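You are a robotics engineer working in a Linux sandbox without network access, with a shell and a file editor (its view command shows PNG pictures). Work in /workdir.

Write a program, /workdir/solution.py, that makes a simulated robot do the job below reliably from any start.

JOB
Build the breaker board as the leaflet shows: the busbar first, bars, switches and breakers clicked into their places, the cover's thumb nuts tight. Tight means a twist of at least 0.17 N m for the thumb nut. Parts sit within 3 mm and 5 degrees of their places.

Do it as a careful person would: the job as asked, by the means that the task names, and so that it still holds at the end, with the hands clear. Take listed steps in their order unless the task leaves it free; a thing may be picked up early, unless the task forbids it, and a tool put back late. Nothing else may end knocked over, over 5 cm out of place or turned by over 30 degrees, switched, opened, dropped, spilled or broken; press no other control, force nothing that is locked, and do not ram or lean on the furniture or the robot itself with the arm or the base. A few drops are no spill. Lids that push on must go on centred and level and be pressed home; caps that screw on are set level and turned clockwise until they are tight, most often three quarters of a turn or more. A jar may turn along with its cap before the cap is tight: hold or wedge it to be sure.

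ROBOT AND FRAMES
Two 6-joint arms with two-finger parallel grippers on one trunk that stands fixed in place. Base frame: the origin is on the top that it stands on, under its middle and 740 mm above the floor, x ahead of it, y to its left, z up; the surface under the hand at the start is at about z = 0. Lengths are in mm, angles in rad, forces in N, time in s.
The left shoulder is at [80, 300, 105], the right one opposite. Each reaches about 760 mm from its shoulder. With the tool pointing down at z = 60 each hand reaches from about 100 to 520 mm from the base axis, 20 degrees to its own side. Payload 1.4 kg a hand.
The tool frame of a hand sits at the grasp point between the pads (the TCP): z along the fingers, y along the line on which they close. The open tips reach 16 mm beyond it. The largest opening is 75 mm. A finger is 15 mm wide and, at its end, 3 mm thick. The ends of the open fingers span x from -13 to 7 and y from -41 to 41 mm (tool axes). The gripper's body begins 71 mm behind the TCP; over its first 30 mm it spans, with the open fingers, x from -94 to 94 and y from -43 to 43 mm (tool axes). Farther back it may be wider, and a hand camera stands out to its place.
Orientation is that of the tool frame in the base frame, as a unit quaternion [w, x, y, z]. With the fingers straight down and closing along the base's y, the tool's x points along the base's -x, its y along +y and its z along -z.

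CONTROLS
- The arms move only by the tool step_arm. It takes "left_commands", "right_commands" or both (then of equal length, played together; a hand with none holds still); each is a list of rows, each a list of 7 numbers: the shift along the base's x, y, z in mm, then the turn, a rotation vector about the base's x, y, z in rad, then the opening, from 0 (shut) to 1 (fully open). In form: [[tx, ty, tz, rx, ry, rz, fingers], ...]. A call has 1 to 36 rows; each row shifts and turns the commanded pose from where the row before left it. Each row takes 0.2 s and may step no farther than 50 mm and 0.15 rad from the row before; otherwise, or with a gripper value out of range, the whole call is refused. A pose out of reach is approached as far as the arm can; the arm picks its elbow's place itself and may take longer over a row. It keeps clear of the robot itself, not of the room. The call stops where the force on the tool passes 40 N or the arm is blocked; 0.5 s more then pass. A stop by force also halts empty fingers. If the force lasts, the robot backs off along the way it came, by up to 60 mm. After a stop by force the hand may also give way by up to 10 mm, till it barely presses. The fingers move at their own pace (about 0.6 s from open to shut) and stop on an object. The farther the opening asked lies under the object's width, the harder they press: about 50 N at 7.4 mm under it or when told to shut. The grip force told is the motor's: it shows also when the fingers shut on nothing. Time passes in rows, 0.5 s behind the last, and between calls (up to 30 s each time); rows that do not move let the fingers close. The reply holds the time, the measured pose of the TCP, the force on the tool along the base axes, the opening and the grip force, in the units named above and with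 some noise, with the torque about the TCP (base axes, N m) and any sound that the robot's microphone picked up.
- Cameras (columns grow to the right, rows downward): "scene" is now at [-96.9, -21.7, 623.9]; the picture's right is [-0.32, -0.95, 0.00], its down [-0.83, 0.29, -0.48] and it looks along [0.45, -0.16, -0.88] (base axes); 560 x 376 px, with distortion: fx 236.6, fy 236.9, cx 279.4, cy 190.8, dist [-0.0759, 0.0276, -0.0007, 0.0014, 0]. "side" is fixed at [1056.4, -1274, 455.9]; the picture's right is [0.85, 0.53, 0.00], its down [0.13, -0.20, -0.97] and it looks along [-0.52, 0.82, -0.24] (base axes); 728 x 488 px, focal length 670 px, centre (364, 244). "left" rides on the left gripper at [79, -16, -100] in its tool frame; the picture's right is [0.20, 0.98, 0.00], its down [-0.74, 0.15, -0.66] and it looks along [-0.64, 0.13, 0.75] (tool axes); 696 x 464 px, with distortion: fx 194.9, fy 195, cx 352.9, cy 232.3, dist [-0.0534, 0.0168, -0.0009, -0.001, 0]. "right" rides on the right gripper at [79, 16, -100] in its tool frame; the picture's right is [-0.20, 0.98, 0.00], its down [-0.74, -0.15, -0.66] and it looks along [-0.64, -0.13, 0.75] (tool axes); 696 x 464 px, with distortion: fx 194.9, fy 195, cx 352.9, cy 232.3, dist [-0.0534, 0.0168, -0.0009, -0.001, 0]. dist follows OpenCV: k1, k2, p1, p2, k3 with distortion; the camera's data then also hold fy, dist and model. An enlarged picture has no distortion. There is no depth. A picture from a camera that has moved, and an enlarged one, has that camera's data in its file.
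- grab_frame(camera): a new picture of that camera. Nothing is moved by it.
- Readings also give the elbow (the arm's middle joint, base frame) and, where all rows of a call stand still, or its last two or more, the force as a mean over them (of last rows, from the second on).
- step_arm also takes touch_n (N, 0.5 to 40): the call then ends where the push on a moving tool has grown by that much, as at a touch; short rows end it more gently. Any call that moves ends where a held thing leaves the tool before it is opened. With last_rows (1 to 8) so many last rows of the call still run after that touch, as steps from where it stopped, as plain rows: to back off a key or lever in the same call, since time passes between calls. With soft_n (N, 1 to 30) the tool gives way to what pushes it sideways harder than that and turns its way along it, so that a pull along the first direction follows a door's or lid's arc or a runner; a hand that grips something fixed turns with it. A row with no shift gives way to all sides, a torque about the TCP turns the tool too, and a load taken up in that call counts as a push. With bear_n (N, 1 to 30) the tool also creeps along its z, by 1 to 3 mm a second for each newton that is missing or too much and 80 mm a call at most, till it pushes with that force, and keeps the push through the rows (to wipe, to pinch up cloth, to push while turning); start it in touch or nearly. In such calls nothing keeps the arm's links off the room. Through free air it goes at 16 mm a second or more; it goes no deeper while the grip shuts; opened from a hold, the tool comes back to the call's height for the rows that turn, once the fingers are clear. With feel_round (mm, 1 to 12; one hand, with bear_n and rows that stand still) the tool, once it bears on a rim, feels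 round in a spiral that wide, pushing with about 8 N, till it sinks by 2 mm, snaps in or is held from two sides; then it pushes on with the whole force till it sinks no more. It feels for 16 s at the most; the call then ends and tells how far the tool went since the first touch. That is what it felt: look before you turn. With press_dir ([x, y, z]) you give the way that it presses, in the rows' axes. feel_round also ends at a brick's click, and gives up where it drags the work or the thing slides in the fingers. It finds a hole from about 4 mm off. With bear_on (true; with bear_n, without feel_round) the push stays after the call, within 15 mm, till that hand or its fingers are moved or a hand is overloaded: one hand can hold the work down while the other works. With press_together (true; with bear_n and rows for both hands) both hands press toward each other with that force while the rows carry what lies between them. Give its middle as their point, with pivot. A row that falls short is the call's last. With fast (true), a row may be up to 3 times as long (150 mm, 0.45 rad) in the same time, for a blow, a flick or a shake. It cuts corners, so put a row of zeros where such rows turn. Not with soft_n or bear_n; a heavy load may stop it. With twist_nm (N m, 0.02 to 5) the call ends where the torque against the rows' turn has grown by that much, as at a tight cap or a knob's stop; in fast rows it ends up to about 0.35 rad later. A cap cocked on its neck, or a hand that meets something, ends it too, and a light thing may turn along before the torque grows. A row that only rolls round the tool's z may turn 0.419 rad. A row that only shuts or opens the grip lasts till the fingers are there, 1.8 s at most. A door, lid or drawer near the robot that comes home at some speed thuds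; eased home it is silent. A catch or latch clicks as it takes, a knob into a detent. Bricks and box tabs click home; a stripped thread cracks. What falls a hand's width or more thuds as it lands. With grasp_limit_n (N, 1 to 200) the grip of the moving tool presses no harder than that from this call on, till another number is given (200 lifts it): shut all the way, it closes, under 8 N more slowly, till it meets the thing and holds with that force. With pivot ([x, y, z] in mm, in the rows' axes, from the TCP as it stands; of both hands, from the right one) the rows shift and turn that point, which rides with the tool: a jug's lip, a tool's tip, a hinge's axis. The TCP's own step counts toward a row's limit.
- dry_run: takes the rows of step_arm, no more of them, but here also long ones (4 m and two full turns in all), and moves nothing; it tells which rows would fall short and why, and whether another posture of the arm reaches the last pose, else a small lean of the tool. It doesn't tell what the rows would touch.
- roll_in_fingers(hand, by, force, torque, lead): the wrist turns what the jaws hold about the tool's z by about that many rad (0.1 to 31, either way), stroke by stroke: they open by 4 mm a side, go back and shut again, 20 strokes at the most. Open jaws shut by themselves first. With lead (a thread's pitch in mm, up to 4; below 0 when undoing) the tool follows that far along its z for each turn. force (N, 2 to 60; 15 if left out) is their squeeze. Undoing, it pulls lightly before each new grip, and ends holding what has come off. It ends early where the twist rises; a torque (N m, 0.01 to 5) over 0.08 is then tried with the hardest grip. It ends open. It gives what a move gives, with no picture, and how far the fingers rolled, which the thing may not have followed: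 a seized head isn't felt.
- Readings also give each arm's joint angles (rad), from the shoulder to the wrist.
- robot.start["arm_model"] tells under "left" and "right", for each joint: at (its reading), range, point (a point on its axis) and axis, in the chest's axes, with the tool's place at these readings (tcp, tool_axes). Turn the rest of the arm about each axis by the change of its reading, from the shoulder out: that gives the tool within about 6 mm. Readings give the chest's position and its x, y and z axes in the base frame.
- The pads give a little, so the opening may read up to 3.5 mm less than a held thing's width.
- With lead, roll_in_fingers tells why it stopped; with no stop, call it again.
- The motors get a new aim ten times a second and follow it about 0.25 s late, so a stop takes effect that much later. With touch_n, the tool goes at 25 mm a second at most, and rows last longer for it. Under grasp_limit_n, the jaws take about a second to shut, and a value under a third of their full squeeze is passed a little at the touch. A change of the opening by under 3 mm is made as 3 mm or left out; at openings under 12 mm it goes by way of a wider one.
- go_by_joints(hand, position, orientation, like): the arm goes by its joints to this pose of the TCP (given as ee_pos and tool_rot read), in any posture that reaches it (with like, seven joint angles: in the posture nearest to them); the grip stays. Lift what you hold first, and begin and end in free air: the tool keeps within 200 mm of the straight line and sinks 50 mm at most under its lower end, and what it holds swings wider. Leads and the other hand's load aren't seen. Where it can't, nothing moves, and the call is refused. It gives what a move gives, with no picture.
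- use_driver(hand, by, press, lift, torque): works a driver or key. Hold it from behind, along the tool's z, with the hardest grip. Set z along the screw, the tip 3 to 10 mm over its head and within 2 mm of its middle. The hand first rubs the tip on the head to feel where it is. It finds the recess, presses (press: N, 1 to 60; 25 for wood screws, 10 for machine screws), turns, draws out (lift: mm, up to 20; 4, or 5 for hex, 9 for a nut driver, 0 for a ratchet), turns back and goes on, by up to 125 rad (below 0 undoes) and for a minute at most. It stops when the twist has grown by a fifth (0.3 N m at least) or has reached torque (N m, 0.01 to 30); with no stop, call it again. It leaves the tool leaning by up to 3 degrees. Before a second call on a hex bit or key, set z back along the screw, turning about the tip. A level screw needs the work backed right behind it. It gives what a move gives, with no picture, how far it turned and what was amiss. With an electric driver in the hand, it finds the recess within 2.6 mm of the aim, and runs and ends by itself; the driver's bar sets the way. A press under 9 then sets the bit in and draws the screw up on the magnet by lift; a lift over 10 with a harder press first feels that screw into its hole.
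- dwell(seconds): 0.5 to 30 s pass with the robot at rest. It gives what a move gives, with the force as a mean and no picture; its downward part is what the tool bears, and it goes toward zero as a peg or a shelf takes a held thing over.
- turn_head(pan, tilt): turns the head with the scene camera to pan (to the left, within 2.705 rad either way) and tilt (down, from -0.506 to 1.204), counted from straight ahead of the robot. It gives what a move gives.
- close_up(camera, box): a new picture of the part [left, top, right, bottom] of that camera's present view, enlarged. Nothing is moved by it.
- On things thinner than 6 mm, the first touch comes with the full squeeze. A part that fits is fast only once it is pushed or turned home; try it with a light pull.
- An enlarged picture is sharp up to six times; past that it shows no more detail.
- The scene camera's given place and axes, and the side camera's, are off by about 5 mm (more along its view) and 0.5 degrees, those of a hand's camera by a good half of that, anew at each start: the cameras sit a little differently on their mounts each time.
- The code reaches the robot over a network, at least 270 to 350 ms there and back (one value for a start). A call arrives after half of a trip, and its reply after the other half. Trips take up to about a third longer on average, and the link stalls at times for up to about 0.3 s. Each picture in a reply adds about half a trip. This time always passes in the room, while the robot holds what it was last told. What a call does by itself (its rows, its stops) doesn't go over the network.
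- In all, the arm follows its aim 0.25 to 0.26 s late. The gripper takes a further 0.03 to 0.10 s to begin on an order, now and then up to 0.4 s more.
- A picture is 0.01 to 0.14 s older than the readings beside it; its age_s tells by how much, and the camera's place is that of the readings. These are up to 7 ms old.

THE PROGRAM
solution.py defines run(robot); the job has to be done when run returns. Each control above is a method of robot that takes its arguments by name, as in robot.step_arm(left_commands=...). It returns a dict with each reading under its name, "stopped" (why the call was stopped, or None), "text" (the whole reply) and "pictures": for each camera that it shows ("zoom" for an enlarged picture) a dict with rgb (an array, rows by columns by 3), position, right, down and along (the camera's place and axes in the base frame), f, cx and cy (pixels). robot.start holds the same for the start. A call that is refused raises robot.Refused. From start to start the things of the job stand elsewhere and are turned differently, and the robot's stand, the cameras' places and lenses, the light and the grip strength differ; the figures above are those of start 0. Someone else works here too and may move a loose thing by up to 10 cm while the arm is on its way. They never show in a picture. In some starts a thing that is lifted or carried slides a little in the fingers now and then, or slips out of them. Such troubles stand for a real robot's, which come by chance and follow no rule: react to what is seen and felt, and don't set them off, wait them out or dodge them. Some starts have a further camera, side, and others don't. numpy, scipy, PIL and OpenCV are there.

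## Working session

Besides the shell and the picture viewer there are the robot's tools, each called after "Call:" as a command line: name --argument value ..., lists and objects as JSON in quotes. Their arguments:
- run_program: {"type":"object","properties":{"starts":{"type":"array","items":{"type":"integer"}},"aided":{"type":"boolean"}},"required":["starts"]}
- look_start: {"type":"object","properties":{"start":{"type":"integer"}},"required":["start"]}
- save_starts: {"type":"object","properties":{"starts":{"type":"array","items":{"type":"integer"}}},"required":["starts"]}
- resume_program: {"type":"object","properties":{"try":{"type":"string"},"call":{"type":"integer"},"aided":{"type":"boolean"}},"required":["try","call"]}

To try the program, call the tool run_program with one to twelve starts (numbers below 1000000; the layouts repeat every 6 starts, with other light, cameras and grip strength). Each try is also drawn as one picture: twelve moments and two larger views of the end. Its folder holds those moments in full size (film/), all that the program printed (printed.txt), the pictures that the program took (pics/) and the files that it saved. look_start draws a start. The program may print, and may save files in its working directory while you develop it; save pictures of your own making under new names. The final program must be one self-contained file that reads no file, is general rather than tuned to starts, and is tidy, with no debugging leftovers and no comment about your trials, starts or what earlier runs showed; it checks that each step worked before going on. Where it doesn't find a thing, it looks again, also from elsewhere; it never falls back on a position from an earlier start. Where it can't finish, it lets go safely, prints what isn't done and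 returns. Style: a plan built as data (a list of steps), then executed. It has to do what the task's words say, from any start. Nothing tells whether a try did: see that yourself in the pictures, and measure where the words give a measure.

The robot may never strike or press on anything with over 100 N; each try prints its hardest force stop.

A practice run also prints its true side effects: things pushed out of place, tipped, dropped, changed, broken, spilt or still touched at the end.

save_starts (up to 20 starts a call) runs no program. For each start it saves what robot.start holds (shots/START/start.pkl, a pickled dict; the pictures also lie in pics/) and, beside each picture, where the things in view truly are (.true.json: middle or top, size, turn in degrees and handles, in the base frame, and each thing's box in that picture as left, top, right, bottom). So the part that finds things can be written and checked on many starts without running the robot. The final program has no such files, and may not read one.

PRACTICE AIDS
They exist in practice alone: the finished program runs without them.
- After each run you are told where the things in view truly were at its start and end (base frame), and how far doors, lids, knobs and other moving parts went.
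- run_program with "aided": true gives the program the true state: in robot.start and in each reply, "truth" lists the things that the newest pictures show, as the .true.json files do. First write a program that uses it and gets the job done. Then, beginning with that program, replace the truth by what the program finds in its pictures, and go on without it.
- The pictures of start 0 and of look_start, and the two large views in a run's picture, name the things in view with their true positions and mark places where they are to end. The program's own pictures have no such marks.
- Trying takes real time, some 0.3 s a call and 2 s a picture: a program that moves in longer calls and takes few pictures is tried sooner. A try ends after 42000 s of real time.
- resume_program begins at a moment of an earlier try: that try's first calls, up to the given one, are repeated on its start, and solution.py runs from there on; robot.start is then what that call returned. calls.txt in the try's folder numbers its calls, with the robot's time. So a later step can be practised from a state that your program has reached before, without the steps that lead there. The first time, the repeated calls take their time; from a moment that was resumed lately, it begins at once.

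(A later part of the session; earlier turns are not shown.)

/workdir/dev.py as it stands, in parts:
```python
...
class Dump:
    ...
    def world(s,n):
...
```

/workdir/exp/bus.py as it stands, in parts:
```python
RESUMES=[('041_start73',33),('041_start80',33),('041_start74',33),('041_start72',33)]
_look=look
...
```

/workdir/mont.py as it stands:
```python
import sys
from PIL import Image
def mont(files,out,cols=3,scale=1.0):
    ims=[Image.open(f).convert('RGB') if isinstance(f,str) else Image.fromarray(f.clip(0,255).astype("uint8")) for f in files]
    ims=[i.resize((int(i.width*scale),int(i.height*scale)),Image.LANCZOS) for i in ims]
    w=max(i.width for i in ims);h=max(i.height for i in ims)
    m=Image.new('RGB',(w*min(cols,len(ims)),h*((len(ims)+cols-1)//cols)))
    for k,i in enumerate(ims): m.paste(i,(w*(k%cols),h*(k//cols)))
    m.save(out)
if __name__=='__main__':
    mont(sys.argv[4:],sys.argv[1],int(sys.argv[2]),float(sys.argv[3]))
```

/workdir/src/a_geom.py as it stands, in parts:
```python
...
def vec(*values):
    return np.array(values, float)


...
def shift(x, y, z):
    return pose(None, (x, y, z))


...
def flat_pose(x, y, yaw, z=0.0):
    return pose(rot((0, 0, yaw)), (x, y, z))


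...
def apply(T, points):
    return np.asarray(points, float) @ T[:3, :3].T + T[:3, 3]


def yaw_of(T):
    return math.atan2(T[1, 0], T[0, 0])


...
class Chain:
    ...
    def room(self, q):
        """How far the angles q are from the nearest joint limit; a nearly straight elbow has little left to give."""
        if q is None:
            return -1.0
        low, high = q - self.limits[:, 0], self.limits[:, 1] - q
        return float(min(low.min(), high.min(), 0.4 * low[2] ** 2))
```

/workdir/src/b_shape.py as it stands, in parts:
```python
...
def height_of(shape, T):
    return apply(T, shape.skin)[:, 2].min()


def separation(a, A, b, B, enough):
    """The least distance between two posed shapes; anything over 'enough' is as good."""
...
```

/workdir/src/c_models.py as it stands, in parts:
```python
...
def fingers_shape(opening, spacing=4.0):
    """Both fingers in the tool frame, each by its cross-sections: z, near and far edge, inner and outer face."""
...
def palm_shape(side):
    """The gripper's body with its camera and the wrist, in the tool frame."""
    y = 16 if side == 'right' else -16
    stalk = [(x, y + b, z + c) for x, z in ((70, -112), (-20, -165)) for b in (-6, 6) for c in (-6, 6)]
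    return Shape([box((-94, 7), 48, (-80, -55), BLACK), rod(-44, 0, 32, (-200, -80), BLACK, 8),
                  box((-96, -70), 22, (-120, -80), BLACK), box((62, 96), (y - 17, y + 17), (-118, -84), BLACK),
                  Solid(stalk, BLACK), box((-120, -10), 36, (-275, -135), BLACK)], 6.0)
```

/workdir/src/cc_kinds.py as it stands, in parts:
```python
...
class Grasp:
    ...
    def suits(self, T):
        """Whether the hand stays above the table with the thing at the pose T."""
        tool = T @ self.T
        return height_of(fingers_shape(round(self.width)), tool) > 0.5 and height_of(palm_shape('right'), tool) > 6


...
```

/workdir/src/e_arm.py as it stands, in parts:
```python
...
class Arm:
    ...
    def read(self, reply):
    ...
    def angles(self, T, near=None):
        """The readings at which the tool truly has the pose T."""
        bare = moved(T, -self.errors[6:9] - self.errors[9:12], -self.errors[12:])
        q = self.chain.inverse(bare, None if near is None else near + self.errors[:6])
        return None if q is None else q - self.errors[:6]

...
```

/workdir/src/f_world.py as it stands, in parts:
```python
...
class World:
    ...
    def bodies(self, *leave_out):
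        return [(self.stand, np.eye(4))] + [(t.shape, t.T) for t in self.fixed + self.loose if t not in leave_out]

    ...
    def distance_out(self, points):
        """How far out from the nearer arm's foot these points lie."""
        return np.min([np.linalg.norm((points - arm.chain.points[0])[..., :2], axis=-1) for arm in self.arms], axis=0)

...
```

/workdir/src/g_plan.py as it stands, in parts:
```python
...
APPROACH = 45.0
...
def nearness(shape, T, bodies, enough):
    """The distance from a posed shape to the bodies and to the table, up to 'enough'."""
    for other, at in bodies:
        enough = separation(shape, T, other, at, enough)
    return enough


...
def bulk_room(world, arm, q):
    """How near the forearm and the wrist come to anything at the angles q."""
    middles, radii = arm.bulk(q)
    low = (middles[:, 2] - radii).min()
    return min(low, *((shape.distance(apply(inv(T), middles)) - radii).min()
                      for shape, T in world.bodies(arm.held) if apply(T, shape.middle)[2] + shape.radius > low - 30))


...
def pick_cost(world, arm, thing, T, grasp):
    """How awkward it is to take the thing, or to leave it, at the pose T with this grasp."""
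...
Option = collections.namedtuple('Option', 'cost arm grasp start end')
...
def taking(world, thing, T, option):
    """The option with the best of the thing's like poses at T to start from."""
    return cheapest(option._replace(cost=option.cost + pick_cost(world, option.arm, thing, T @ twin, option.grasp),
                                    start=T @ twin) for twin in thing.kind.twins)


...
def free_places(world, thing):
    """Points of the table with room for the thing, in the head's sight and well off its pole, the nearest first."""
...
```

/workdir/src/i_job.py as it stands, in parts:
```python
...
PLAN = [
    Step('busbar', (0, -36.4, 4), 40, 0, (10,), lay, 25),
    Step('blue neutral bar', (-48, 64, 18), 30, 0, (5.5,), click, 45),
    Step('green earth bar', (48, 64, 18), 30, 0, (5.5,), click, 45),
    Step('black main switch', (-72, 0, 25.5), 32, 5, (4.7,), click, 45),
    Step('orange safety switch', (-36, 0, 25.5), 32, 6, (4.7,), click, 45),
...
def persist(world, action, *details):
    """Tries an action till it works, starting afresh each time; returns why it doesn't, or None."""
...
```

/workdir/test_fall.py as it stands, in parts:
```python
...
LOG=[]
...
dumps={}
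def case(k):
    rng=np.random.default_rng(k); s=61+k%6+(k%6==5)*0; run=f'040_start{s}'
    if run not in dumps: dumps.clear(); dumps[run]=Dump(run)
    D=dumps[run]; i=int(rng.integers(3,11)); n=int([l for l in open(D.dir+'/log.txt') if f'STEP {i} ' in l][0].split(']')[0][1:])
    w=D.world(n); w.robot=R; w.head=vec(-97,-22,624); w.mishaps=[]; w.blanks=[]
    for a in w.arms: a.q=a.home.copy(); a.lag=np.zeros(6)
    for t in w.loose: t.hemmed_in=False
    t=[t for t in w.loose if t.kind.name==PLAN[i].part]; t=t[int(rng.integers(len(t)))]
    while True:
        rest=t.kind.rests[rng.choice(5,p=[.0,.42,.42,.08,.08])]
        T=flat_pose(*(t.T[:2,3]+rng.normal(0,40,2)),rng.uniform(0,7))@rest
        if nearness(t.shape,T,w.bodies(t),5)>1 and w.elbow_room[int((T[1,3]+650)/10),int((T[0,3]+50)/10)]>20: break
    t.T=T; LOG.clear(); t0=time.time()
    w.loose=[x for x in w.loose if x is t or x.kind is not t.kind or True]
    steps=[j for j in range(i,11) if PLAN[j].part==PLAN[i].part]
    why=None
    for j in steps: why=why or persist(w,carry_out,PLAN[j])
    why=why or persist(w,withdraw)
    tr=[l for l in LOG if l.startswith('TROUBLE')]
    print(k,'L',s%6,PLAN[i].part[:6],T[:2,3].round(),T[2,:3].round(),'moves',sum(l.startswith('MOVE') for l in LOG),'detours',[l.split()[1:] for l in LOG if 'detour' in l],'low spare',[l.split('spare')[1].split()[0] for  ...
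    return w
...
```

```bash
cd /workdir && cat > t4.py <<'E'
exec(open('/workdir/dev.py').read())
def log(*a): pass
def describe(o):
    G = o.grasp.T; return f'{o.arm.side} cost {o.cost:.1f} tip {apply(G,(0,0,16)).round()} tilt {np.degrees(np.arccos(-G[2,2])):.0f}'
def why(w,c):
    arm=w.arms[0]
    for g in c.kind.moving:
        tool=c.T@g.T; q=arm.angles(tool); r=arm.chain.room(q)
        if r<0: continue
        back=tool@shift(0,0,-APPROACH); others=w.bodies(c)
        print('  tip',apply(g.T,(0,0,16)).round(),'tilt',round(np.degrees(np.arccos(-g.T[2,2]))),'room',round(r,3),'back',round(arm.room(back,q),3),'bulk',round(bulk_room(w,arm,q)),'palm',[round(nearness(palm_shape('right'),at,others+[(c.shape,c.T)],min(20,height_of(palm_shape('right'),at)))) for at in (tool,back)],'cost',round(pick_cost(w,arm,c,c.T,g),1))
for run,n in (('048_start112',84),('048_start112',18),('047_start112',None)):
    D=Dump(run)
    if n is None: n=int([l for l in open(D.dir+'/log.txt') if 'STEP 11 ' in l][0].split(']')[0][1:])
    w=D.world(n); w.mishaps=[]; c=next(t for t in w.loose if t.kind.name=='cover'); print(run,n,c.T[:3,3],np.degrees(yaw_of(c.T)),'err',w.arms[0].errors[:9].round(3)); why(w,c)
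E
python3 t4.py; grep -h -E "MOVE cover" runs/04[0137]_*/log.txt | cut -c1-130 | sort -k4 | awk '{print}' | head -60
```

```text
[1315] MOVE cover [ 490.1 -439.3] right cost 3.0 tip [ -3. -48.  68.] tilt 30 lean 0 w 14 direct
[841] MOVE cover [ 490.9 -442.5] right cost 2.1 tip [ -3. -48.  68.] tilt 24 lean 0 w 14 direct
[1250] MOVE cover [ 495.9 -425.7] right cost 8.7 tip [ -3. -48.  68.] tilt 36 lean 0 w 14 [ 490. -440.]
[1121] MOVE cover [ 518. -412.] right cost 1.5 tip [ -3. -48.  68.] tilt 24 lean 0 w 14 direct
[1221] MOVE cover [ 518.5 -411.8] right cost 3.1 tip [ -3. -48.  68.] tilt 30 lean 0 w 14 direct
[1094] MOVE cover [ 519.1 -411. ] right cost 3.5 tip [ -3. -48.  68.] tilt 30 lean 0 w 14 direct
[836] MOVE cover [ 519.2 -411.7] right cost 3.6 tip [ -3. -48.  68.] tilt 30 lean 0 w 14 direct
[2323] MOVE cover [ 519.4 -410.2] right cost 3.5 tip [ -3. -48.  68.] tilt 30 lean 0 w 14 direct
[882] MOVE cover [ 519.7 -412.1] right cost 1.8 tip [ -3. -48.  68.] tilt 24 lean 0 w 14 direct
[854] MOVE cover [ 520.2 -408.9] right cost 4.8 tip [ -3. -48.  68.] tilt 30 lean 0 w 14 direct
[819] MOVE cover [ 520.5 -411.1] right cost 3.8 tip [ -3. -48.  68.] tilt 30 lean 0 w 14 direct
[826] MOVE cover [ 521.3 -409.9] right cost 5.3 tip [ -3. -48.  68.] tilt 30 lean 0 w 14 direct
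[868] MOVE cover [ 521.3 -411.6] right cost 3.9 tip [ -3. -48.  68.] tilt 30 lean 0 w 14 direct
[859] MOVE cover [ 521.5 -413. ] right cost 3.5 tip [ -3. -48.  68.] tilt 30 lean 0 w 14 direct
[809] MOVE cover [ 522.2 -414.2] right cost 5.4 tip [ -3. -48.  68.] tilt 30 lean 0 w 14 direct
[844] MOVE cover [ 522.4 -412.2] right cost 5.8 tip [ -3. -48.  68.] tilt 30 lean 0 w 14 direct
[1236] MOVE cover [ 522.7 -412.5] right cost 4.6 tip [ -3. -48.  68.] tilt 30 lean 0 w 14 direct
[823] MOVE cover [ 522.8 -414. ] right cost 5.4 tip [ -3. -48.  68.] tilt 30 lean 0 w 14 direct
[849] MOVE cover [ 523.4 -410.4] right cost 5.2 tip [ -3. -48.  68.] tilt 30 lean 0 w 14 direct
[902] MOVE cover [ 524.4 -413.5] right cost 2.2 tip [ -3. -48.  68.] tilt 24 lean 0 w 14 direct
[1173] MOVE cover [ 524.9 -413.6] right cost 4.0 tip [ -3. -48.  68.] tilt 30 lean 0 w 14 direct
[962] MOVE cover [ 525.  -413.5] right cost 4.3 tip [ -3. -48.  68.] tilt 30 lean 0 w 14 direct
[845] MOVE cover [ 525.5 -411.3] right cost 4.3 tip [ -3. -48.  68.] tilt 30 lean 0 w 14 direct
[934] MOVE cover [ 525.8 -413.7] right cost 4.7 tip [ -3. -48.  68.] tilt 30 lean 0 w 14 direct
[1292] MOVE cover [ 526.1 -411.3] right cost 6.4 tip [ -3. -48.  68.] tilt 30 lean 0 w 14 direct
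[995] MOVE cover [ 532.3 -466.1] right cost 4.2 tip [ -3. -48.  68.] tilt 30 lean 0 w 14 direct
[612] MOVE cover [ 638.2 -345. ] right cost 3.0 tip [ -3. -48.  68.] tilt 30 lean 0 w 14 direct
[708] MOVE cover [ 641.6 -340.8] right cost 3.0 tip [ -3. -48.  68.] tilt 30 lean 0 w 14 direct
[829] MOVE cover [ 649.5 -338.7] right cost 3.0 tip [ -3. -48.  68.] tilt 30 lean 0 w 14 direct
[1277] MOVE cover [ 650.2 -348. ] right cost 3.0 tip [ -3. -48.  68.] tilt 30 lean 0 w 14 direct
[908] MOVE cover [ 650.5 -342.4] right cost 3.0 tip [ -3. -48.  68.] tilt 30 lean 0 w 14 direct
[829] MOVE cover [ 655.4 -297.3] right cost 12.1 tip [ -3. -48.  68.] tilt 42 lean 0 w 14 [ 490. -470.]
[783] MOVE cover [ 659.6 -308.7] right cost 9.8 tip [ -3. -48.  68.] tilt 36 lean 0 w 14 [ 520. -410.]
[797] MOVE cover [ 659.9 -329. ] right cost 9.3 tip [ -3. -48.  68.] tilt 36 lean 0 w 14 [ 490. -440.]
[1178] MOVE cover [ 660.9 -298.3] right cost 9.3 tip [ -3. -48.  68.] tilt 36 lean 0 w 14 [ 520. -410.]
[786] MOVE cover [ 662.1 -359.7] right cost 10.6 tip [ -3. -48.  68.] tilt 42 lean 0 w 14 [ 520. -410.]
[862] MOVE cover [ 665.  -322.4] right cost 9.2 tip [ -3. -48.  68.] tilt 36 lean 0 w 14 [ 520. -410.]
[776] MOVE cover [ 665.1 -364.1] right cost 11.0 tip [ -3. -48.  68.] tilt 42 lean 0 w 14 [ 520. -410.]
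[1079] MOVE cover [ 665.6 -319.4] right cost 8.9 tip [ -3. -48.  68.] tilt 36 lean 0 w 14 [ 520. -410.]
[815] MOVE cover [ 665.8 -324.3] right cost 10.2 tip [ -3. -48.  68.] tilt 42 lean 0 w 14 [ 520. -410.]
[843] MOVE cover [ 666.2 -325. ] right cost 9.3 tip [ -3. -48.  68.] tilt 36 lean 0 w 14 [ 520. -410.]
[812] MOVE cover [ 667.4 -364.8] right cost 10.7 tip [ -3. -48.  68.] tilt 42 lean 0 w 14 [ 520. -410.]
[2279] MOVE cover [ 667.7 -309.5] right cost 9.9 tip [ -3. -48.  68.] tilt 36 lean 0 w 14 [ 520. -410.]
[800] MOVE cover [ 668.4 -309.6] right cost 9.7 tip [ -3. -48.  68.] tilt 36 lean 0 w 14 [ 520. -410.]
[1135] MOVE cover [ 669.  -315.2] right cost 10.3 tip [ -3. -48.  68.] tilt 42 lean 0 w 14 [ 520. -410.]
[818] MOVE cover [ 671.9 -316.4] right cost 10.3 tip [ -3. -48.  68.] tilt 42 lean 0 w 14 [ 520. -410.]
[1254] MOVE cover [ 673.8 -375.5] right cost 10.8 tip [ -3. -48.  68.] tilt 42 lean 0 w 14 [ 520. -410.]
[1057] MOVE cover [ 676.6 -298.8] right cost 10.1 tip [ -3. -48.  68.] tilt 36 lean 0 w 14 [ 520. -410.]
[805] MOVE cover [ 677.9 -328.4] right cost 10.3 tip [ -3. -48.  68.] tilt 42 lean 0 w 14 [ 520. -410.]
[773] MOVE cover [ 680.2 -371.6] right cost 11.1 tip [ -3. -48.  68.] tilt 42 lean 0 w 14 [ 520. -410.]
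[920] MOVE cover [ 684.8 -320.4] right cost 10.4 tip [ -3. -48.  68.] tilt 42 lean 0 w 14 [ 520. -410.]
[1196] MOVE cover [ 693.5 -301.5] right cost 20.5 tip [-24. -48.  68.] tilt 54 lean 0 w 14 [ 520. -410.]
[801] MOVE cover [ 696.  -303.9] right cost 20.5 tip [-24. -48.  68.] tilt 54 lean 0 w 14 [ 520. -410.]
[801] MOVE cover [ 700.2 -293.9] right cost 20.0 tip [-24. -48.  68.] tilt 54 lean 0 w 14 [ 520. -410.]
[896] MOVE cover [ 702.9 -302.7] right cost 19.5 tip [-24. -48.  68.] tilt 54 lean 0 w 14 [ 520. -410.]
[118] MOVE cover [ 703.8 -306.5] right cost 18.9 tip [-24. -48.  68.] tilt 54 lean 0 w 14 [ 400. -440.]Traceback (most recent call last):
  File "/workdir/t4.py", line 15, in <module>
    w=D.world(n); w.mishaps=[]; c=next(t for t in w.loose if t.kind.name=='cover'); print(run,n,c.T[:3,3],np.degrees(yaw_of(c.T)),'err',w.arms[0].errors[:9].round(3)); why(w,c)
                                  ~~~~^^^^^^^^^^^^^^^^^^^^^^^^^^^^^^^^^^^^^^^^^^^^
StopIteration
```

```bash
cd /workdir && sed -i "s/('048_start112',84),('048_start112',18)/('048_start112',70),('048_start112',18)/" t4.py && python3 t4.py
```

```text
048_start112 70 [ 682.47 -319.88    0.04] -44.08517950097179 err [ 0.01 -0.   -0.   -0.01 -0.01  0.05  2.63 -0.93 -0.02]
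  tip [ -3. -48.  68.] tilt 42 room 0.236 back 0.265 bulk 138 palm [20, 20] cost 0.0
  tip [ -3. -48.  68.] tilt 48 room 0.408 back 0.459 bulk 121 palm [16, 19] cost 1.5
  tip [ -3. -48.  68.] tilt 54 room 0.571 back 0.644 bulk 129 palm [8, 9] cost 6.8
  tip [ -3. -48.  68.] tilt 60 room 0.727 back 0.761 bulk 116 palm [1, 6] cost inf
  tip [-24. -48.  68.] tilt 36 room 0.165 back 0.159 bulk 142 palm [20, 20] cost 0.0
  tip [-24. -48.  68.] tilt 42 room 0.34 back 0.357 bulk 125 palm [20, 20] cost 0.0
  tip [-24. -48.  68.] tilt 48 room 0.503 back 0.542 bulk 131 palm [15, 11] cost 4.0
  tip [-24. -48.  68.] tilt 54 room 0.662 back 0.722 bulk 128 palm [15, 7] cost 5.3
  tip [-24. -48.  68.] tilt 60 room 0.783 back 0.734 bulk 117 palm [15, 6] cost inf
048_start112 18 [ 684.97 -320.52    0.  ] -44.307003327057934 err [-0.   -0.   -0.   -0.02 -0.01  0.04 -0.64  1.81 -0.12]
  tip [ -3. -48.  68.] tilt 42 room 0.164 back 0.197 bulk 138 palm [20, 20] cost 0.0
  tip [ -3. -48.  68.] tilt 48 room 0.343 back 0.396 bulk 126 palm [16, 20] cost 1.2
  tip [ -3. -48.  68.] tilt 54 room 0.509 back 0.584 bulk 125 palm [8, 8] cost 6.9
  tip [ -3. -48.  68.] tilt 60 room 0.667 back 0.764 bulk 117 palm [1, 4] cost inf
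  tip [-24. -48.  68.] tilt 36 room 0.083 back 0.079 bulk 135 palm [20, 20] cost 2.2
  tip [-24. -48.  68.] tilt 42 room 0.273 back 0.293 bulk 130 palm [20, 20] cost 0.0
  tip [-24. -48.  68.] tilt 48 room 0.44 back 0.481 bulk 124 palm [17, 11] cost 3.4
  tip [-24. -48.  68.] tilt 54 room 0.6 back 0.663 bulk 128 palm [16, 6] cost 5.1
  tip [-24. -48.  68.] tilt 60 room 0.756 back 0.74 bulk 118 palm [17, 4] cost inf
047_start112 920 [ 684.84 -320.39    0.  ] -44.27784541807226 err [ 0.01 -0.   -0.   -0.01 -0.01  0.05  2.33 -0.81 -0.98]
  tip [ -3. -48.  68.] tilt 42 room 0.188 back 0.217 bulk 141 palm [20, 20] cost 0.0
  tip [ -3. -48.  68.] tilt 48 room 0.363 back 0.414 bulk 126 palm [16, 20] cost 1.2
  tip [ -3. -48.  68.] tilt 54 room 0.527 back 0.599 bulk 127 palm [8, 8] cost 6.9
  tip [ -3. -48.  68.] tilt 60 room 0.685 back 0.765 bulk 113 palm [1, 4] cost inf
  tip [-24. -48.  68.] tilt 36 room 0.111 back 0.104 bulk 138 palm [20, 20] cost 1.3
  tip [-24. -48.  68.] tilt 42 room 0.294 back 0.311 bulk 130 palm [20, 20] cost 0.0
  tip [-24. -48.  68.] tilt 48 room 0.459 back 0.497 bulk 126 palm [17, 11] cost 3.5
  tip [-24. -48.  68.] tilt 54 room 0.618 back 0.677 bulk 128 palm [16, 1] cost inf
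  tip [-24. -48.  68.] tilt 60 room 0.773 back 0.738 bulk 109 palm [17, -4] cost inf
```

```bash
cd /workdir && sed -n 30,70p test_fall.py; grep -h -B1 -A12 "is not where it was" runs/04[0137]_*/log.txt | grep TROUBLE | sed -E 's/^\[[0-9]+\] //' | sort | uniq -c
```

```text
    w=D.world(n); w.robot=R; w.head=vec(-97,-22,624); w.mishaps=[]; w.blanks=[]
    for a in w.arms: a.q=a.home.copy(); a.lag=np.zeros(6)
    for t in w.loose: t.hemmed_in=False
    t=[t for t in w.loose if t.kind.name==PLAN[i].part]; t=t[int(rng.integers(len(t)))]
    while True:
        rest=t.kind.rests[rng.choice(5,p=[.0,.42,.42,.08,.08])]
        T=flat_pose(*(t.T[:2,3]+rng.normal(0,40,2)),rng.uniform(0,7))@rest
        if nearness(t.shape,T,w.bodies(t),5)>1 and w.elbow_room[int((T[1,3]+650)/10),int((T[0,3]+50)/10)]>20: break
    t.T=T; LOG.clear(); t0=time.time()
    w.loose=[x for x in w.loose if x is t or x.kind is not t.kind or True]
    steps=[j for j in range(i,11) if PLAN[j].part==PLAN[i].part]
    why=None
    for j in steps: why=why or persist(w,carry_out,PLAN[j])
    why=why or persist(w,withdraw)
    tr=[l for l in LOG if l.startswith('TROUBLE')]
    print(k,'L',s%6,PLAN[i].part[:6],T[:2,3].round(),T[2,:3].round(),'moves',sum(l.startswith('MOVE') for l in LOG),'detours',[l.split()[1:] for l in LOG if 'detour' in l],'low spare',[l.split('spare')[1].split()[0] for l in LOG if 'spare' in l and float(l.split('spare')[1].split()[0])<-3][:4],'FAIL' if why else 'ok',dict(collections.Counter(l[8:] for l in tr)),f'{time.time()-t0:.0f}s',flush=True)
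    return w
if __name__=='__main__':
    ks=eval(sys.argv[1])
    for k in sorted(ks,key=lambda k:k%6):
        case(k)
        if len(sys.argv)>2: print('\n'.join(re.sub(r'\s+',' ',l) for l in LOG if not l.startswith(('  at','  in h','  put'))))
      1 TROUBLE the black main switch is not where it was
      1 TROUBLE the blue breaker is not where it was
      1 TROUBLE the blue neutral bar is not where it was
      2 TROUBLE the green earth bar is not where it was
      1 TROUBLE the red breaker is not where it was
      1 TROUBLE the thumb nut is not where it was
```

```bash
cd /workdir && cat > test_moved.py <<'E'
"""kinematic rehearsal: a part is moved by up to 10 cm just before its step. python3 test_moved.py "range(..)" "steps" [v]"""
src=open('/workdir/test_fall.py').read(); exec(src[:src.index('def case(k)')])
RUNS=['047_start114','047_start115','041_start74','041_start75','047_start112','047_start113']
def case(k,steps):
    rng=np.random.default_rng(k); run=RUNS[k%6]
    if run not in dumps: dumps.clear(); dumps[run]=Dump(run)
    D=dumps[run]; i=int(rng.choice(steps)); n=int([l for l in open(D.dir+'/log.txt') if f'STEP {i} ' in l][0].split(']')[0][1:])
    w=D.world(n); w.robot=R; w.head=vec(-97,-22,624); w.mishaps=[]; w.blanks=[]
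    for a in w.arms: a.q=a.home.copy(); a.lag=np.zeros(6)
    for t in w.loose: t.hemmed_in=False
    ts=[t for t in w.loose if t.kind.name==PLAN[i].part]; t=ts[int(rng.integers(len(ts)))]
    if i==11 and rng.random()<.3: t=[t for t in w.loose if t.kind.name=='thumb nut'][int(rng.integers(2))]
    while True:
        a=rng.uniform(0,7); d=rng.uniform(40,100)*vec(np.cos(a),np.sin(a))
        T=flat_pose(*(t.T[:2,3]+d),yaw_of(t.T)+rng.uniform(-.35,.35))
        if nearness(t.shape,T,w.bodies(t),15)>10 and w.elbow_room[int((T[1,3]+650)/10),int((T[0,3]+50)/10)]>40: break
    t.T=T; LOG.clear(); t0=time.time(); why=None
    for j in [j for j in range(i,14) if PLAN[j].part==PLAN[i].part]: why=why or persist(w,carry_out,PLAN[j])
    why=why or persist(w,withdraw)
    tr=[l for l in LOG if l.startswith('TROUBLE')]
    print(k,'L',k%6,PLAN[i].part[:9],'moved',t.kind.name[:9],T[:2,3].round(),round(np.degrees(yaw_of(T))),'out',round(w.distance_out(T[:3,3])),'moves',sum(l.startswith('MOVE') for l in LOG),'FAIL' if why else 'ok',dict(collections.Counter(l[8:] for l in tr)) or '',f'{time.time()-t0:.0f}s',flush=True)
_print=print
def print(*a,**k):
    if not str(a[0]).startswith('Setback'): _print(*a,**k)
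for k in sorted(eval(sys.argv[1]),key=lambda k:k%6):
    case(k,eval(sys.argv[2]))
    if len(sys.argv)>3: print('\n'.join(re.sub(r'\s+',' ',l) for l in LOG if not l.startswith(('  at','  in h','  put'))))
E
grep -c "STEP 11" runs/041_start7[45]/log.txt runs/043_start8[67]/log.txt; sed -i "s/041_start74/043_start86/;s/041_start75/043_start87/" test_moved.py
(timeout 550 python3 test_moved.py "range(0,24)" "[11]" > o1.txt 2>&1 &) ; timeout 550 python3 test_moved.py "range(24,48)" "[11]" > o2.txt 2>&1; sleep 5; cat o1.txt o2.txt
```

```text
runs/041_start74/log.txt:1
runs/041_start75/log.txt:1
runs/043_start86/log.txt:1
runs/043_start87/log.txt:1
0 L 0 cover moved cover [ 738. -361.] -38 out 681 moves 2 ok  2s
6 L 0 cover moved cover [ 709. -291.] -29 out 649 moves 2 ok  2s
12 L 0 cover moved thumb nut [ 327. -316.] -5 out 268 moves 2 ok  2s
18 L 0 cover moved cover [ 677. -363.] -59 out 620 moves 2 ok  3s
1 L 1 cover moved cover [ 689. -404.] -49 out 638 moves 2 ok  2s
7 L 1 cover moved cover [ 726. -387.] -43 out 672 moves 2 ok  2s
13 L 1 cover moved cover [ 609. -364.] -29 out 553 moves 1 ok  1s
19 L 1 cover moved cover [ 603. -377.] -25 out 549 moves 1 ok  1s
2 L 2 cover moved thumb nut [ 326. -271.] 16 out 268 moves 2 ok  2s
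8 L 2 cover moved cover [ 728. -332.] -53 out 669 moves 2 ok  2s
14 L 2 cover moved cover [ 649. -390.] -40 out 596 moves 1 ok  1s
20 L 2 cover moved thumb nut [ 329. -223.] 32 out 279 moves 2 ok  2s
3 L 3 cover moved thumb nut [ 334. -292.] 6 out 274 moves 2 ok  3s
9 L 3 cover moved cover [ 722. -392.] -38 out 668 moves 2 ok  2s
15 L 3 cover moved cover [ 745. -334.] -71 out 686 moves 0 FAIL {'the cover cannot be grasped': 8} 3s
21 L 3 cover moved cover [ 656. -375.] -69 out 601 moves 2 ok  3s
4 L 4 cover moved cover [ 596. -362.] -61 out 539 moves 1 ok  1s
10 L 4 cover moved cover [ 641. -341.] -37 out 583 moves 1 ok  1s
16 L 4 cover moved cover [ 640. -315.] -50 out 580 moves 1 ok  1s
22 L 4 cover moved cover [ 724. -338.] -42 out 665 moves 2 ok  2s
5 L 5 cover moved cover [ 738. -413.] -56 out 687 moves 2 ok  2s
11 L 5 cover moved thumb nut [ 286. -280.] 15 out 227 moves 2 ok  2s
17 L 5 cover moved cover [ 645. -448.] -67 out 603 moves 2 ok  2s
23 L 5 cover moved cover [ 670. -418.] -63 out 621 moves 2 ok  2s
24 L 0 cover moved cover [ 608. -362.] -28 out 552 moves 1 ok  1s
30 L 0 cover moved thumb nut [ 345. -380.] 0 out 296 moves 2 ok  2s
36 L 0 cover moved thumb nut [ 232. -314.] 25 out 173 moves 2 ok  2s
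42 L 0 cover moved cover [ 693. -342.] -45 out 635 moves 2 ok  2s
25 L 1 cover moved thumb nut [ 236. -249.] 14 out 184 moves 1 ok  1s
31 L 1 cover moved cover [ 652. -385.] -60 out 598 moves 2 ok  2s
37 L 1 cover moved cover [ 647. -386.] -34 out 593 moves 1 ok  1s
43 L 1 cover moved cover [ 620. -386.] -32 out 567 moves 1 ok  1s
26 L 2 cover moved cover [ 663. -275.] -42 out 603 moves 2 ok  2s
32 L 2 cover moved thumb nut [ 302. -279.] 23 out 243 moves 2 ok  2s
38 L 2 cover moved cover [ 707. -309.] -37 out 647 moves 2 ok  2s
44 L 2 cover moved thumb nut [ 260. -278.] 2 out 201 moves 2 ok  2s
27 L 3 cover moved cover [ 779. -281.] -72 out 719 moves 0 FAIL {'the cover cannot be grasped': 8} 3s
33 L 3 cover moved cover [ 630. -372.] -62 out 575 moves 2 ok  2s
39 L 3 cover moved cover [ 655. -330.] -60 out 596 moves 2 ok  2s
45 L 3 cover moved cover [ 621. -347.] -40 out 563 moves 1 ok  1s
28 L 4 cover moved cover [ 714. -383.] -53 out 659 moves 2 ok  2s
34 L 4 cover moved thumb nut [ 372. -293.] 43 out 312 moves 2 ok  2s
40 L 4 cover moved cover [ 698. -416.] -62 out 649 moves 2 ok  2s
46 L 4 cover moved cover [ 731. -374.] -34 out 675 moves 2 ok  2s
29 L 5 cover moved thumb nut [ 257. -270.] 14 out 199 moves 2 ok  2s
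35 L 5 cover moved cover [ 721. -399.] -29 out 669 moves 2 ok  2s
41 L 5 cover moved cover [ 709. -409.] -35 out 658 moves 2 ok  2s
47 L 5 cover moved cover [ 716. -429.] -64 out 669 moves 2 ok  2s
```

```bash
cd /workdir && (timeout 570 python3 test_moved.py "range(100,220)" "[0,1,2]" > o1.txt 2>&1 &) ; timeout 570 python3 test_moved.py "range(300,420)" "[3,4,5,6,8,10,12]" > o2.txt 2>&1; sleep 3; wc -l o1.txt o2.txt; grep -h -v " ok  " o1.txt o2.txt | cut -c1-200
```

```text
  120 o1.txt
  120 o2.txt
  240 total
143 L 5 green ear moved green ear [ 660. -420.] -43 out 611 moves 1 FAIL {'the green earth bar cannot be grasped': 8} 21s
179 L 5 green ear moved green ear [ 693. -428.] -64 out 646 moves 1 FAIL {'the green earth bar cannot be grasped': 8} 22s
215 L 5 green ear moved green ear [ 694. -425.] -35 out 647 moves 1 FAIL {'the green earth bar cannot be grasped': 8} 22s
```

```bash
cd /workdir && python3 test_moved.py "[143,179]" "[0,1,2]" v 2>&1 | cut -c1-170 | grep -v "^TROUBLE" | head -20; cat > t5.py <<'E'
import sys; sys.argv=['x','[]','[0]']
exec(open('/workdir/test_moved.py').read())
_choose=choose; W=[]
def choose(w,s): W.append(w); return _choose(w,s)
case(143,[0,1,2]); w=W[-1]
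for t in w.loose: print(t.kind.name,t.T[:2,3].round(),round(np.degrees(yaw_of(t.T))),t.hemmed_in)
bar=next(t for t in w.loose if 'earth' in t.kind.name); cov=next(t for t in w.loose if t.kind.name=='cover'); arm=w.arms[0]
print('gap',separation(bar.shape,bar.T,cov.shape,cov.T,100))
holds=[taking(w,cov,cov.T,Option(g.cost,arm,g,None,None)) for g in cov.kind.moving]; print('cover holds',[round(h.cost,1) for h in holds if h])
print('free',free_places(w,cov)[:,:2].tolist())
for tw in bar.kind.twins:
  for g in bar.kind.moving:
    T=bar.T@tw; tool=T@g.T; q=arm.angles(tool); r=arm.chain.room(q)
    if r<0.03 or not g.suits(T): continue
    others=w.bodies(bar); print(describe(Option(0,arm,g,0,0)),'lean',round(np.degrees(g.lean)),'room',round(r,2),'fing',round(nearness(fingers_shape(28),tool,others,8),1),'palm',round(nearness(palm_shape('right'),tool,others,20),1))
E
python3 t5.py | cut -c1-400 | head -50
```

```text
143 L 5 green ear moved green ear [ 660. -420.] -43 out 611 moves 1 FAIL {'the green earth bar cannot be grasped': 8} 21s
MOVE cover [ 677.56 -372.13] right cost 8.9 tip [ -3. -48. 68.] tilt 42 w 14 [ 460. -440.]
 travel right [ 613. -372. 113.] height 145 spare 1 margins [22. 13.]
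 travel right [ 454. -489. 108.] height 145 spare 1.0 margins [21. 22.]
 travel right [ 215. -614. 123.] height 145 spare 1.0 margins [22. 22.]
179 L 5 green ear moved green ear [ 693. -428.] -64 out 646 moves 1 FAIL {'the green earth bar cannot be grasped': 8} 21s
MOVE cover [ 677.56 -372.13] right cost 8.8 tip [ -3. -48. 68.] tilt 42 w 14 [ 490. -440.]
 travel right [ 613. -372. 113.] height 145 spare 1 margins [22. 13.]
 travel right [ 485. -489. 108.] height 145 spare 1.0 margins [21. 22.]
 travel right [ 215. -614. 123.] height 145 spare 1.0 margins [21. 22.]
143 L 5 green ear moved green ear [ 660. -420.] -43 out 611 moves 1 FAIL {'the green earth bar cannot be grasped': 8} 22s
cover [ 460. -440.] 9 False
orange safety switch [ 198. -227.] -75 False
black main switch [393.  96.] -14 False
red breaker [138.   6.] -59 False
yellow breaker [262. -49.] -45 False
yellow breaker [54. 90.] -30 False
blue breaker [140.  97.] -60 False
blue breaker [194. -12.] -47 False
green breaker [249. 139.] -74 False
green earth bar [ 660. -420.] -43 True
thumb nut [ 327. -302.] 21 False
thumb nut [ 306. -244.] 29 False
gap 51.995527004578435
cover holds [0.0, 1.5, 3.0, 1.0, 2.5, 4.0, 5.5, 7.0, np.float64(9.7), np.float64(13.5), 4.0, 5.5, 7.0, 8.5, 10.0, 11.5, 13.0, 14.5]
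free [[460.0, -440.0], [430.0, -440.0], [460.0, -470.0], [430.0, -470.0], [400.0, -440.0], [400.0, -470.0], [370.0, -440.0], [370.0, -470.0]]
right cost 0.0 tip [-3.  0.  5.] tilt 42 w 12 lean 0 room 0.23 fing 8 palm 1.8
right cost 0.0 tip [-26.   0.   5.] tilt 36 w 12 lean 0 room 0.19 fing 3.5 palm -1.7
right cost 0.0 tip [-26.   0.   5.] tilt 42 w 12 lean 0 room 0.37 fing 0.8 palm -6.8
right cost 0.0 tip [22.  0.  5.] tilt 42 w 12 lean 0 room 0.04 fing 8 palm 2.2
right cost 0.0 tip [-3.  0.  7.] tilt 32 w 12 lean 22 room 0.08 fing 8 palm -4.4
right cost 0.0 tip [-3.  0.  7.] tilt 32 w 12 lean 12 room 0.07 fing 8 palm -9.8
right cost 0.0 tip [-3.  0.  7.] tilt 37 w 12 lean 22 room 0.29 fing 6.9 palm -12.6
right cost 0.0 tip [-3.  0.  7.] tilt 38 w 12 lean 12 room 0.28 fing 8 palm -8.2
right cost 0.0 tip [-3.  0.  7.] tilt 41 w 12 lean 22 room 0.46 fing 4.6 palm -11.1
right cost 0.0 tip [-3.  0.  7.] tilt 43 w 12 lean 12 room 0.45 fing 7.6 palm -7.0
right cost 0.0 tip [-3.  0.  7.] tilt 46 w 12 lean 22 room 0.62 fing 2.8 palm -9.9
right cost 0.0 tip [-26.   0.   7.] tilt 32 w 12 lean 22 room 0.26 fing -0.6 palm -10.4
right cost 0.0 tip [-26.   0.   7.] tilt 32 w 12 lean 12 room 0.25 fing -1.1 palm -5.1
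right cost 0.0 tip [-26.   0.   7.] tilt 37 w 12 lean 22 room 0.44 fing -1.4 palm -11.4
right cost 0.0 tip [-26.   0.   7.] tilt 38 w 12 lean 12 room 0.42 fing -0.5 palm -8.8
right cost 0.0 tip [-26.   0.   7.] tilt 41 w 12 lean 22 room 0.61 fing -1.0 palm -12.4
right cost 0.0 tip [-26.   0.   7.] tilt 43 w 12 lean -12 room 0.12 fing 5.1 palm 2.5
right cost 0.0 tip [-26.   0.   7.] tilt 43 w 12 lean 12 room 0.59 fing -1.3 palm -11.9
right cost 0.0 tip [-26.   0.   7.] tilt 46 w 12 lean 22 room 0.77 fing -1.4 palm -12.2
```

```bash
cd /workdir && ./mk final && awk 'length>120' solution.py | wc -l && grep -n -E "print\(|log\(|DBG|open\(" solution.py; python3 -m pyflakes solution.py 2>&1 | head; md5sum solution.py; cp solution.py solution_final.py
```

```text
0
679:    logs = np.log(colours + 25.0)
688:    return tint_gap(a, b) + 0.15 * np.log((a.mean(-1) + 25) / (b.mean(-1) + 25)) ** 2
693:    lighter = np.log((colours.mean(-1) + 25) / (np.mean(colour) + 25))
849:    this, other, found = (np.log(colours[seen] + 25) for colours in (this[1], other[1], found))
1957:            print(f'A nut is tight at {arm.torque[2]:.2f} N m.')
2141:            print(f'Setback: {trouble}.')
2177:            print(f'The hands are not clear, since {trouble}.')
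2179:        print(f'Not done, since {reason}:', ', '.join(step.part for step in PLAN[len(world.built):]))
2181:        print('The board is built.')
python3.13: No module named pyflakes
f4a512fc946fa3e1af20e63df9c761df  solution.py
```

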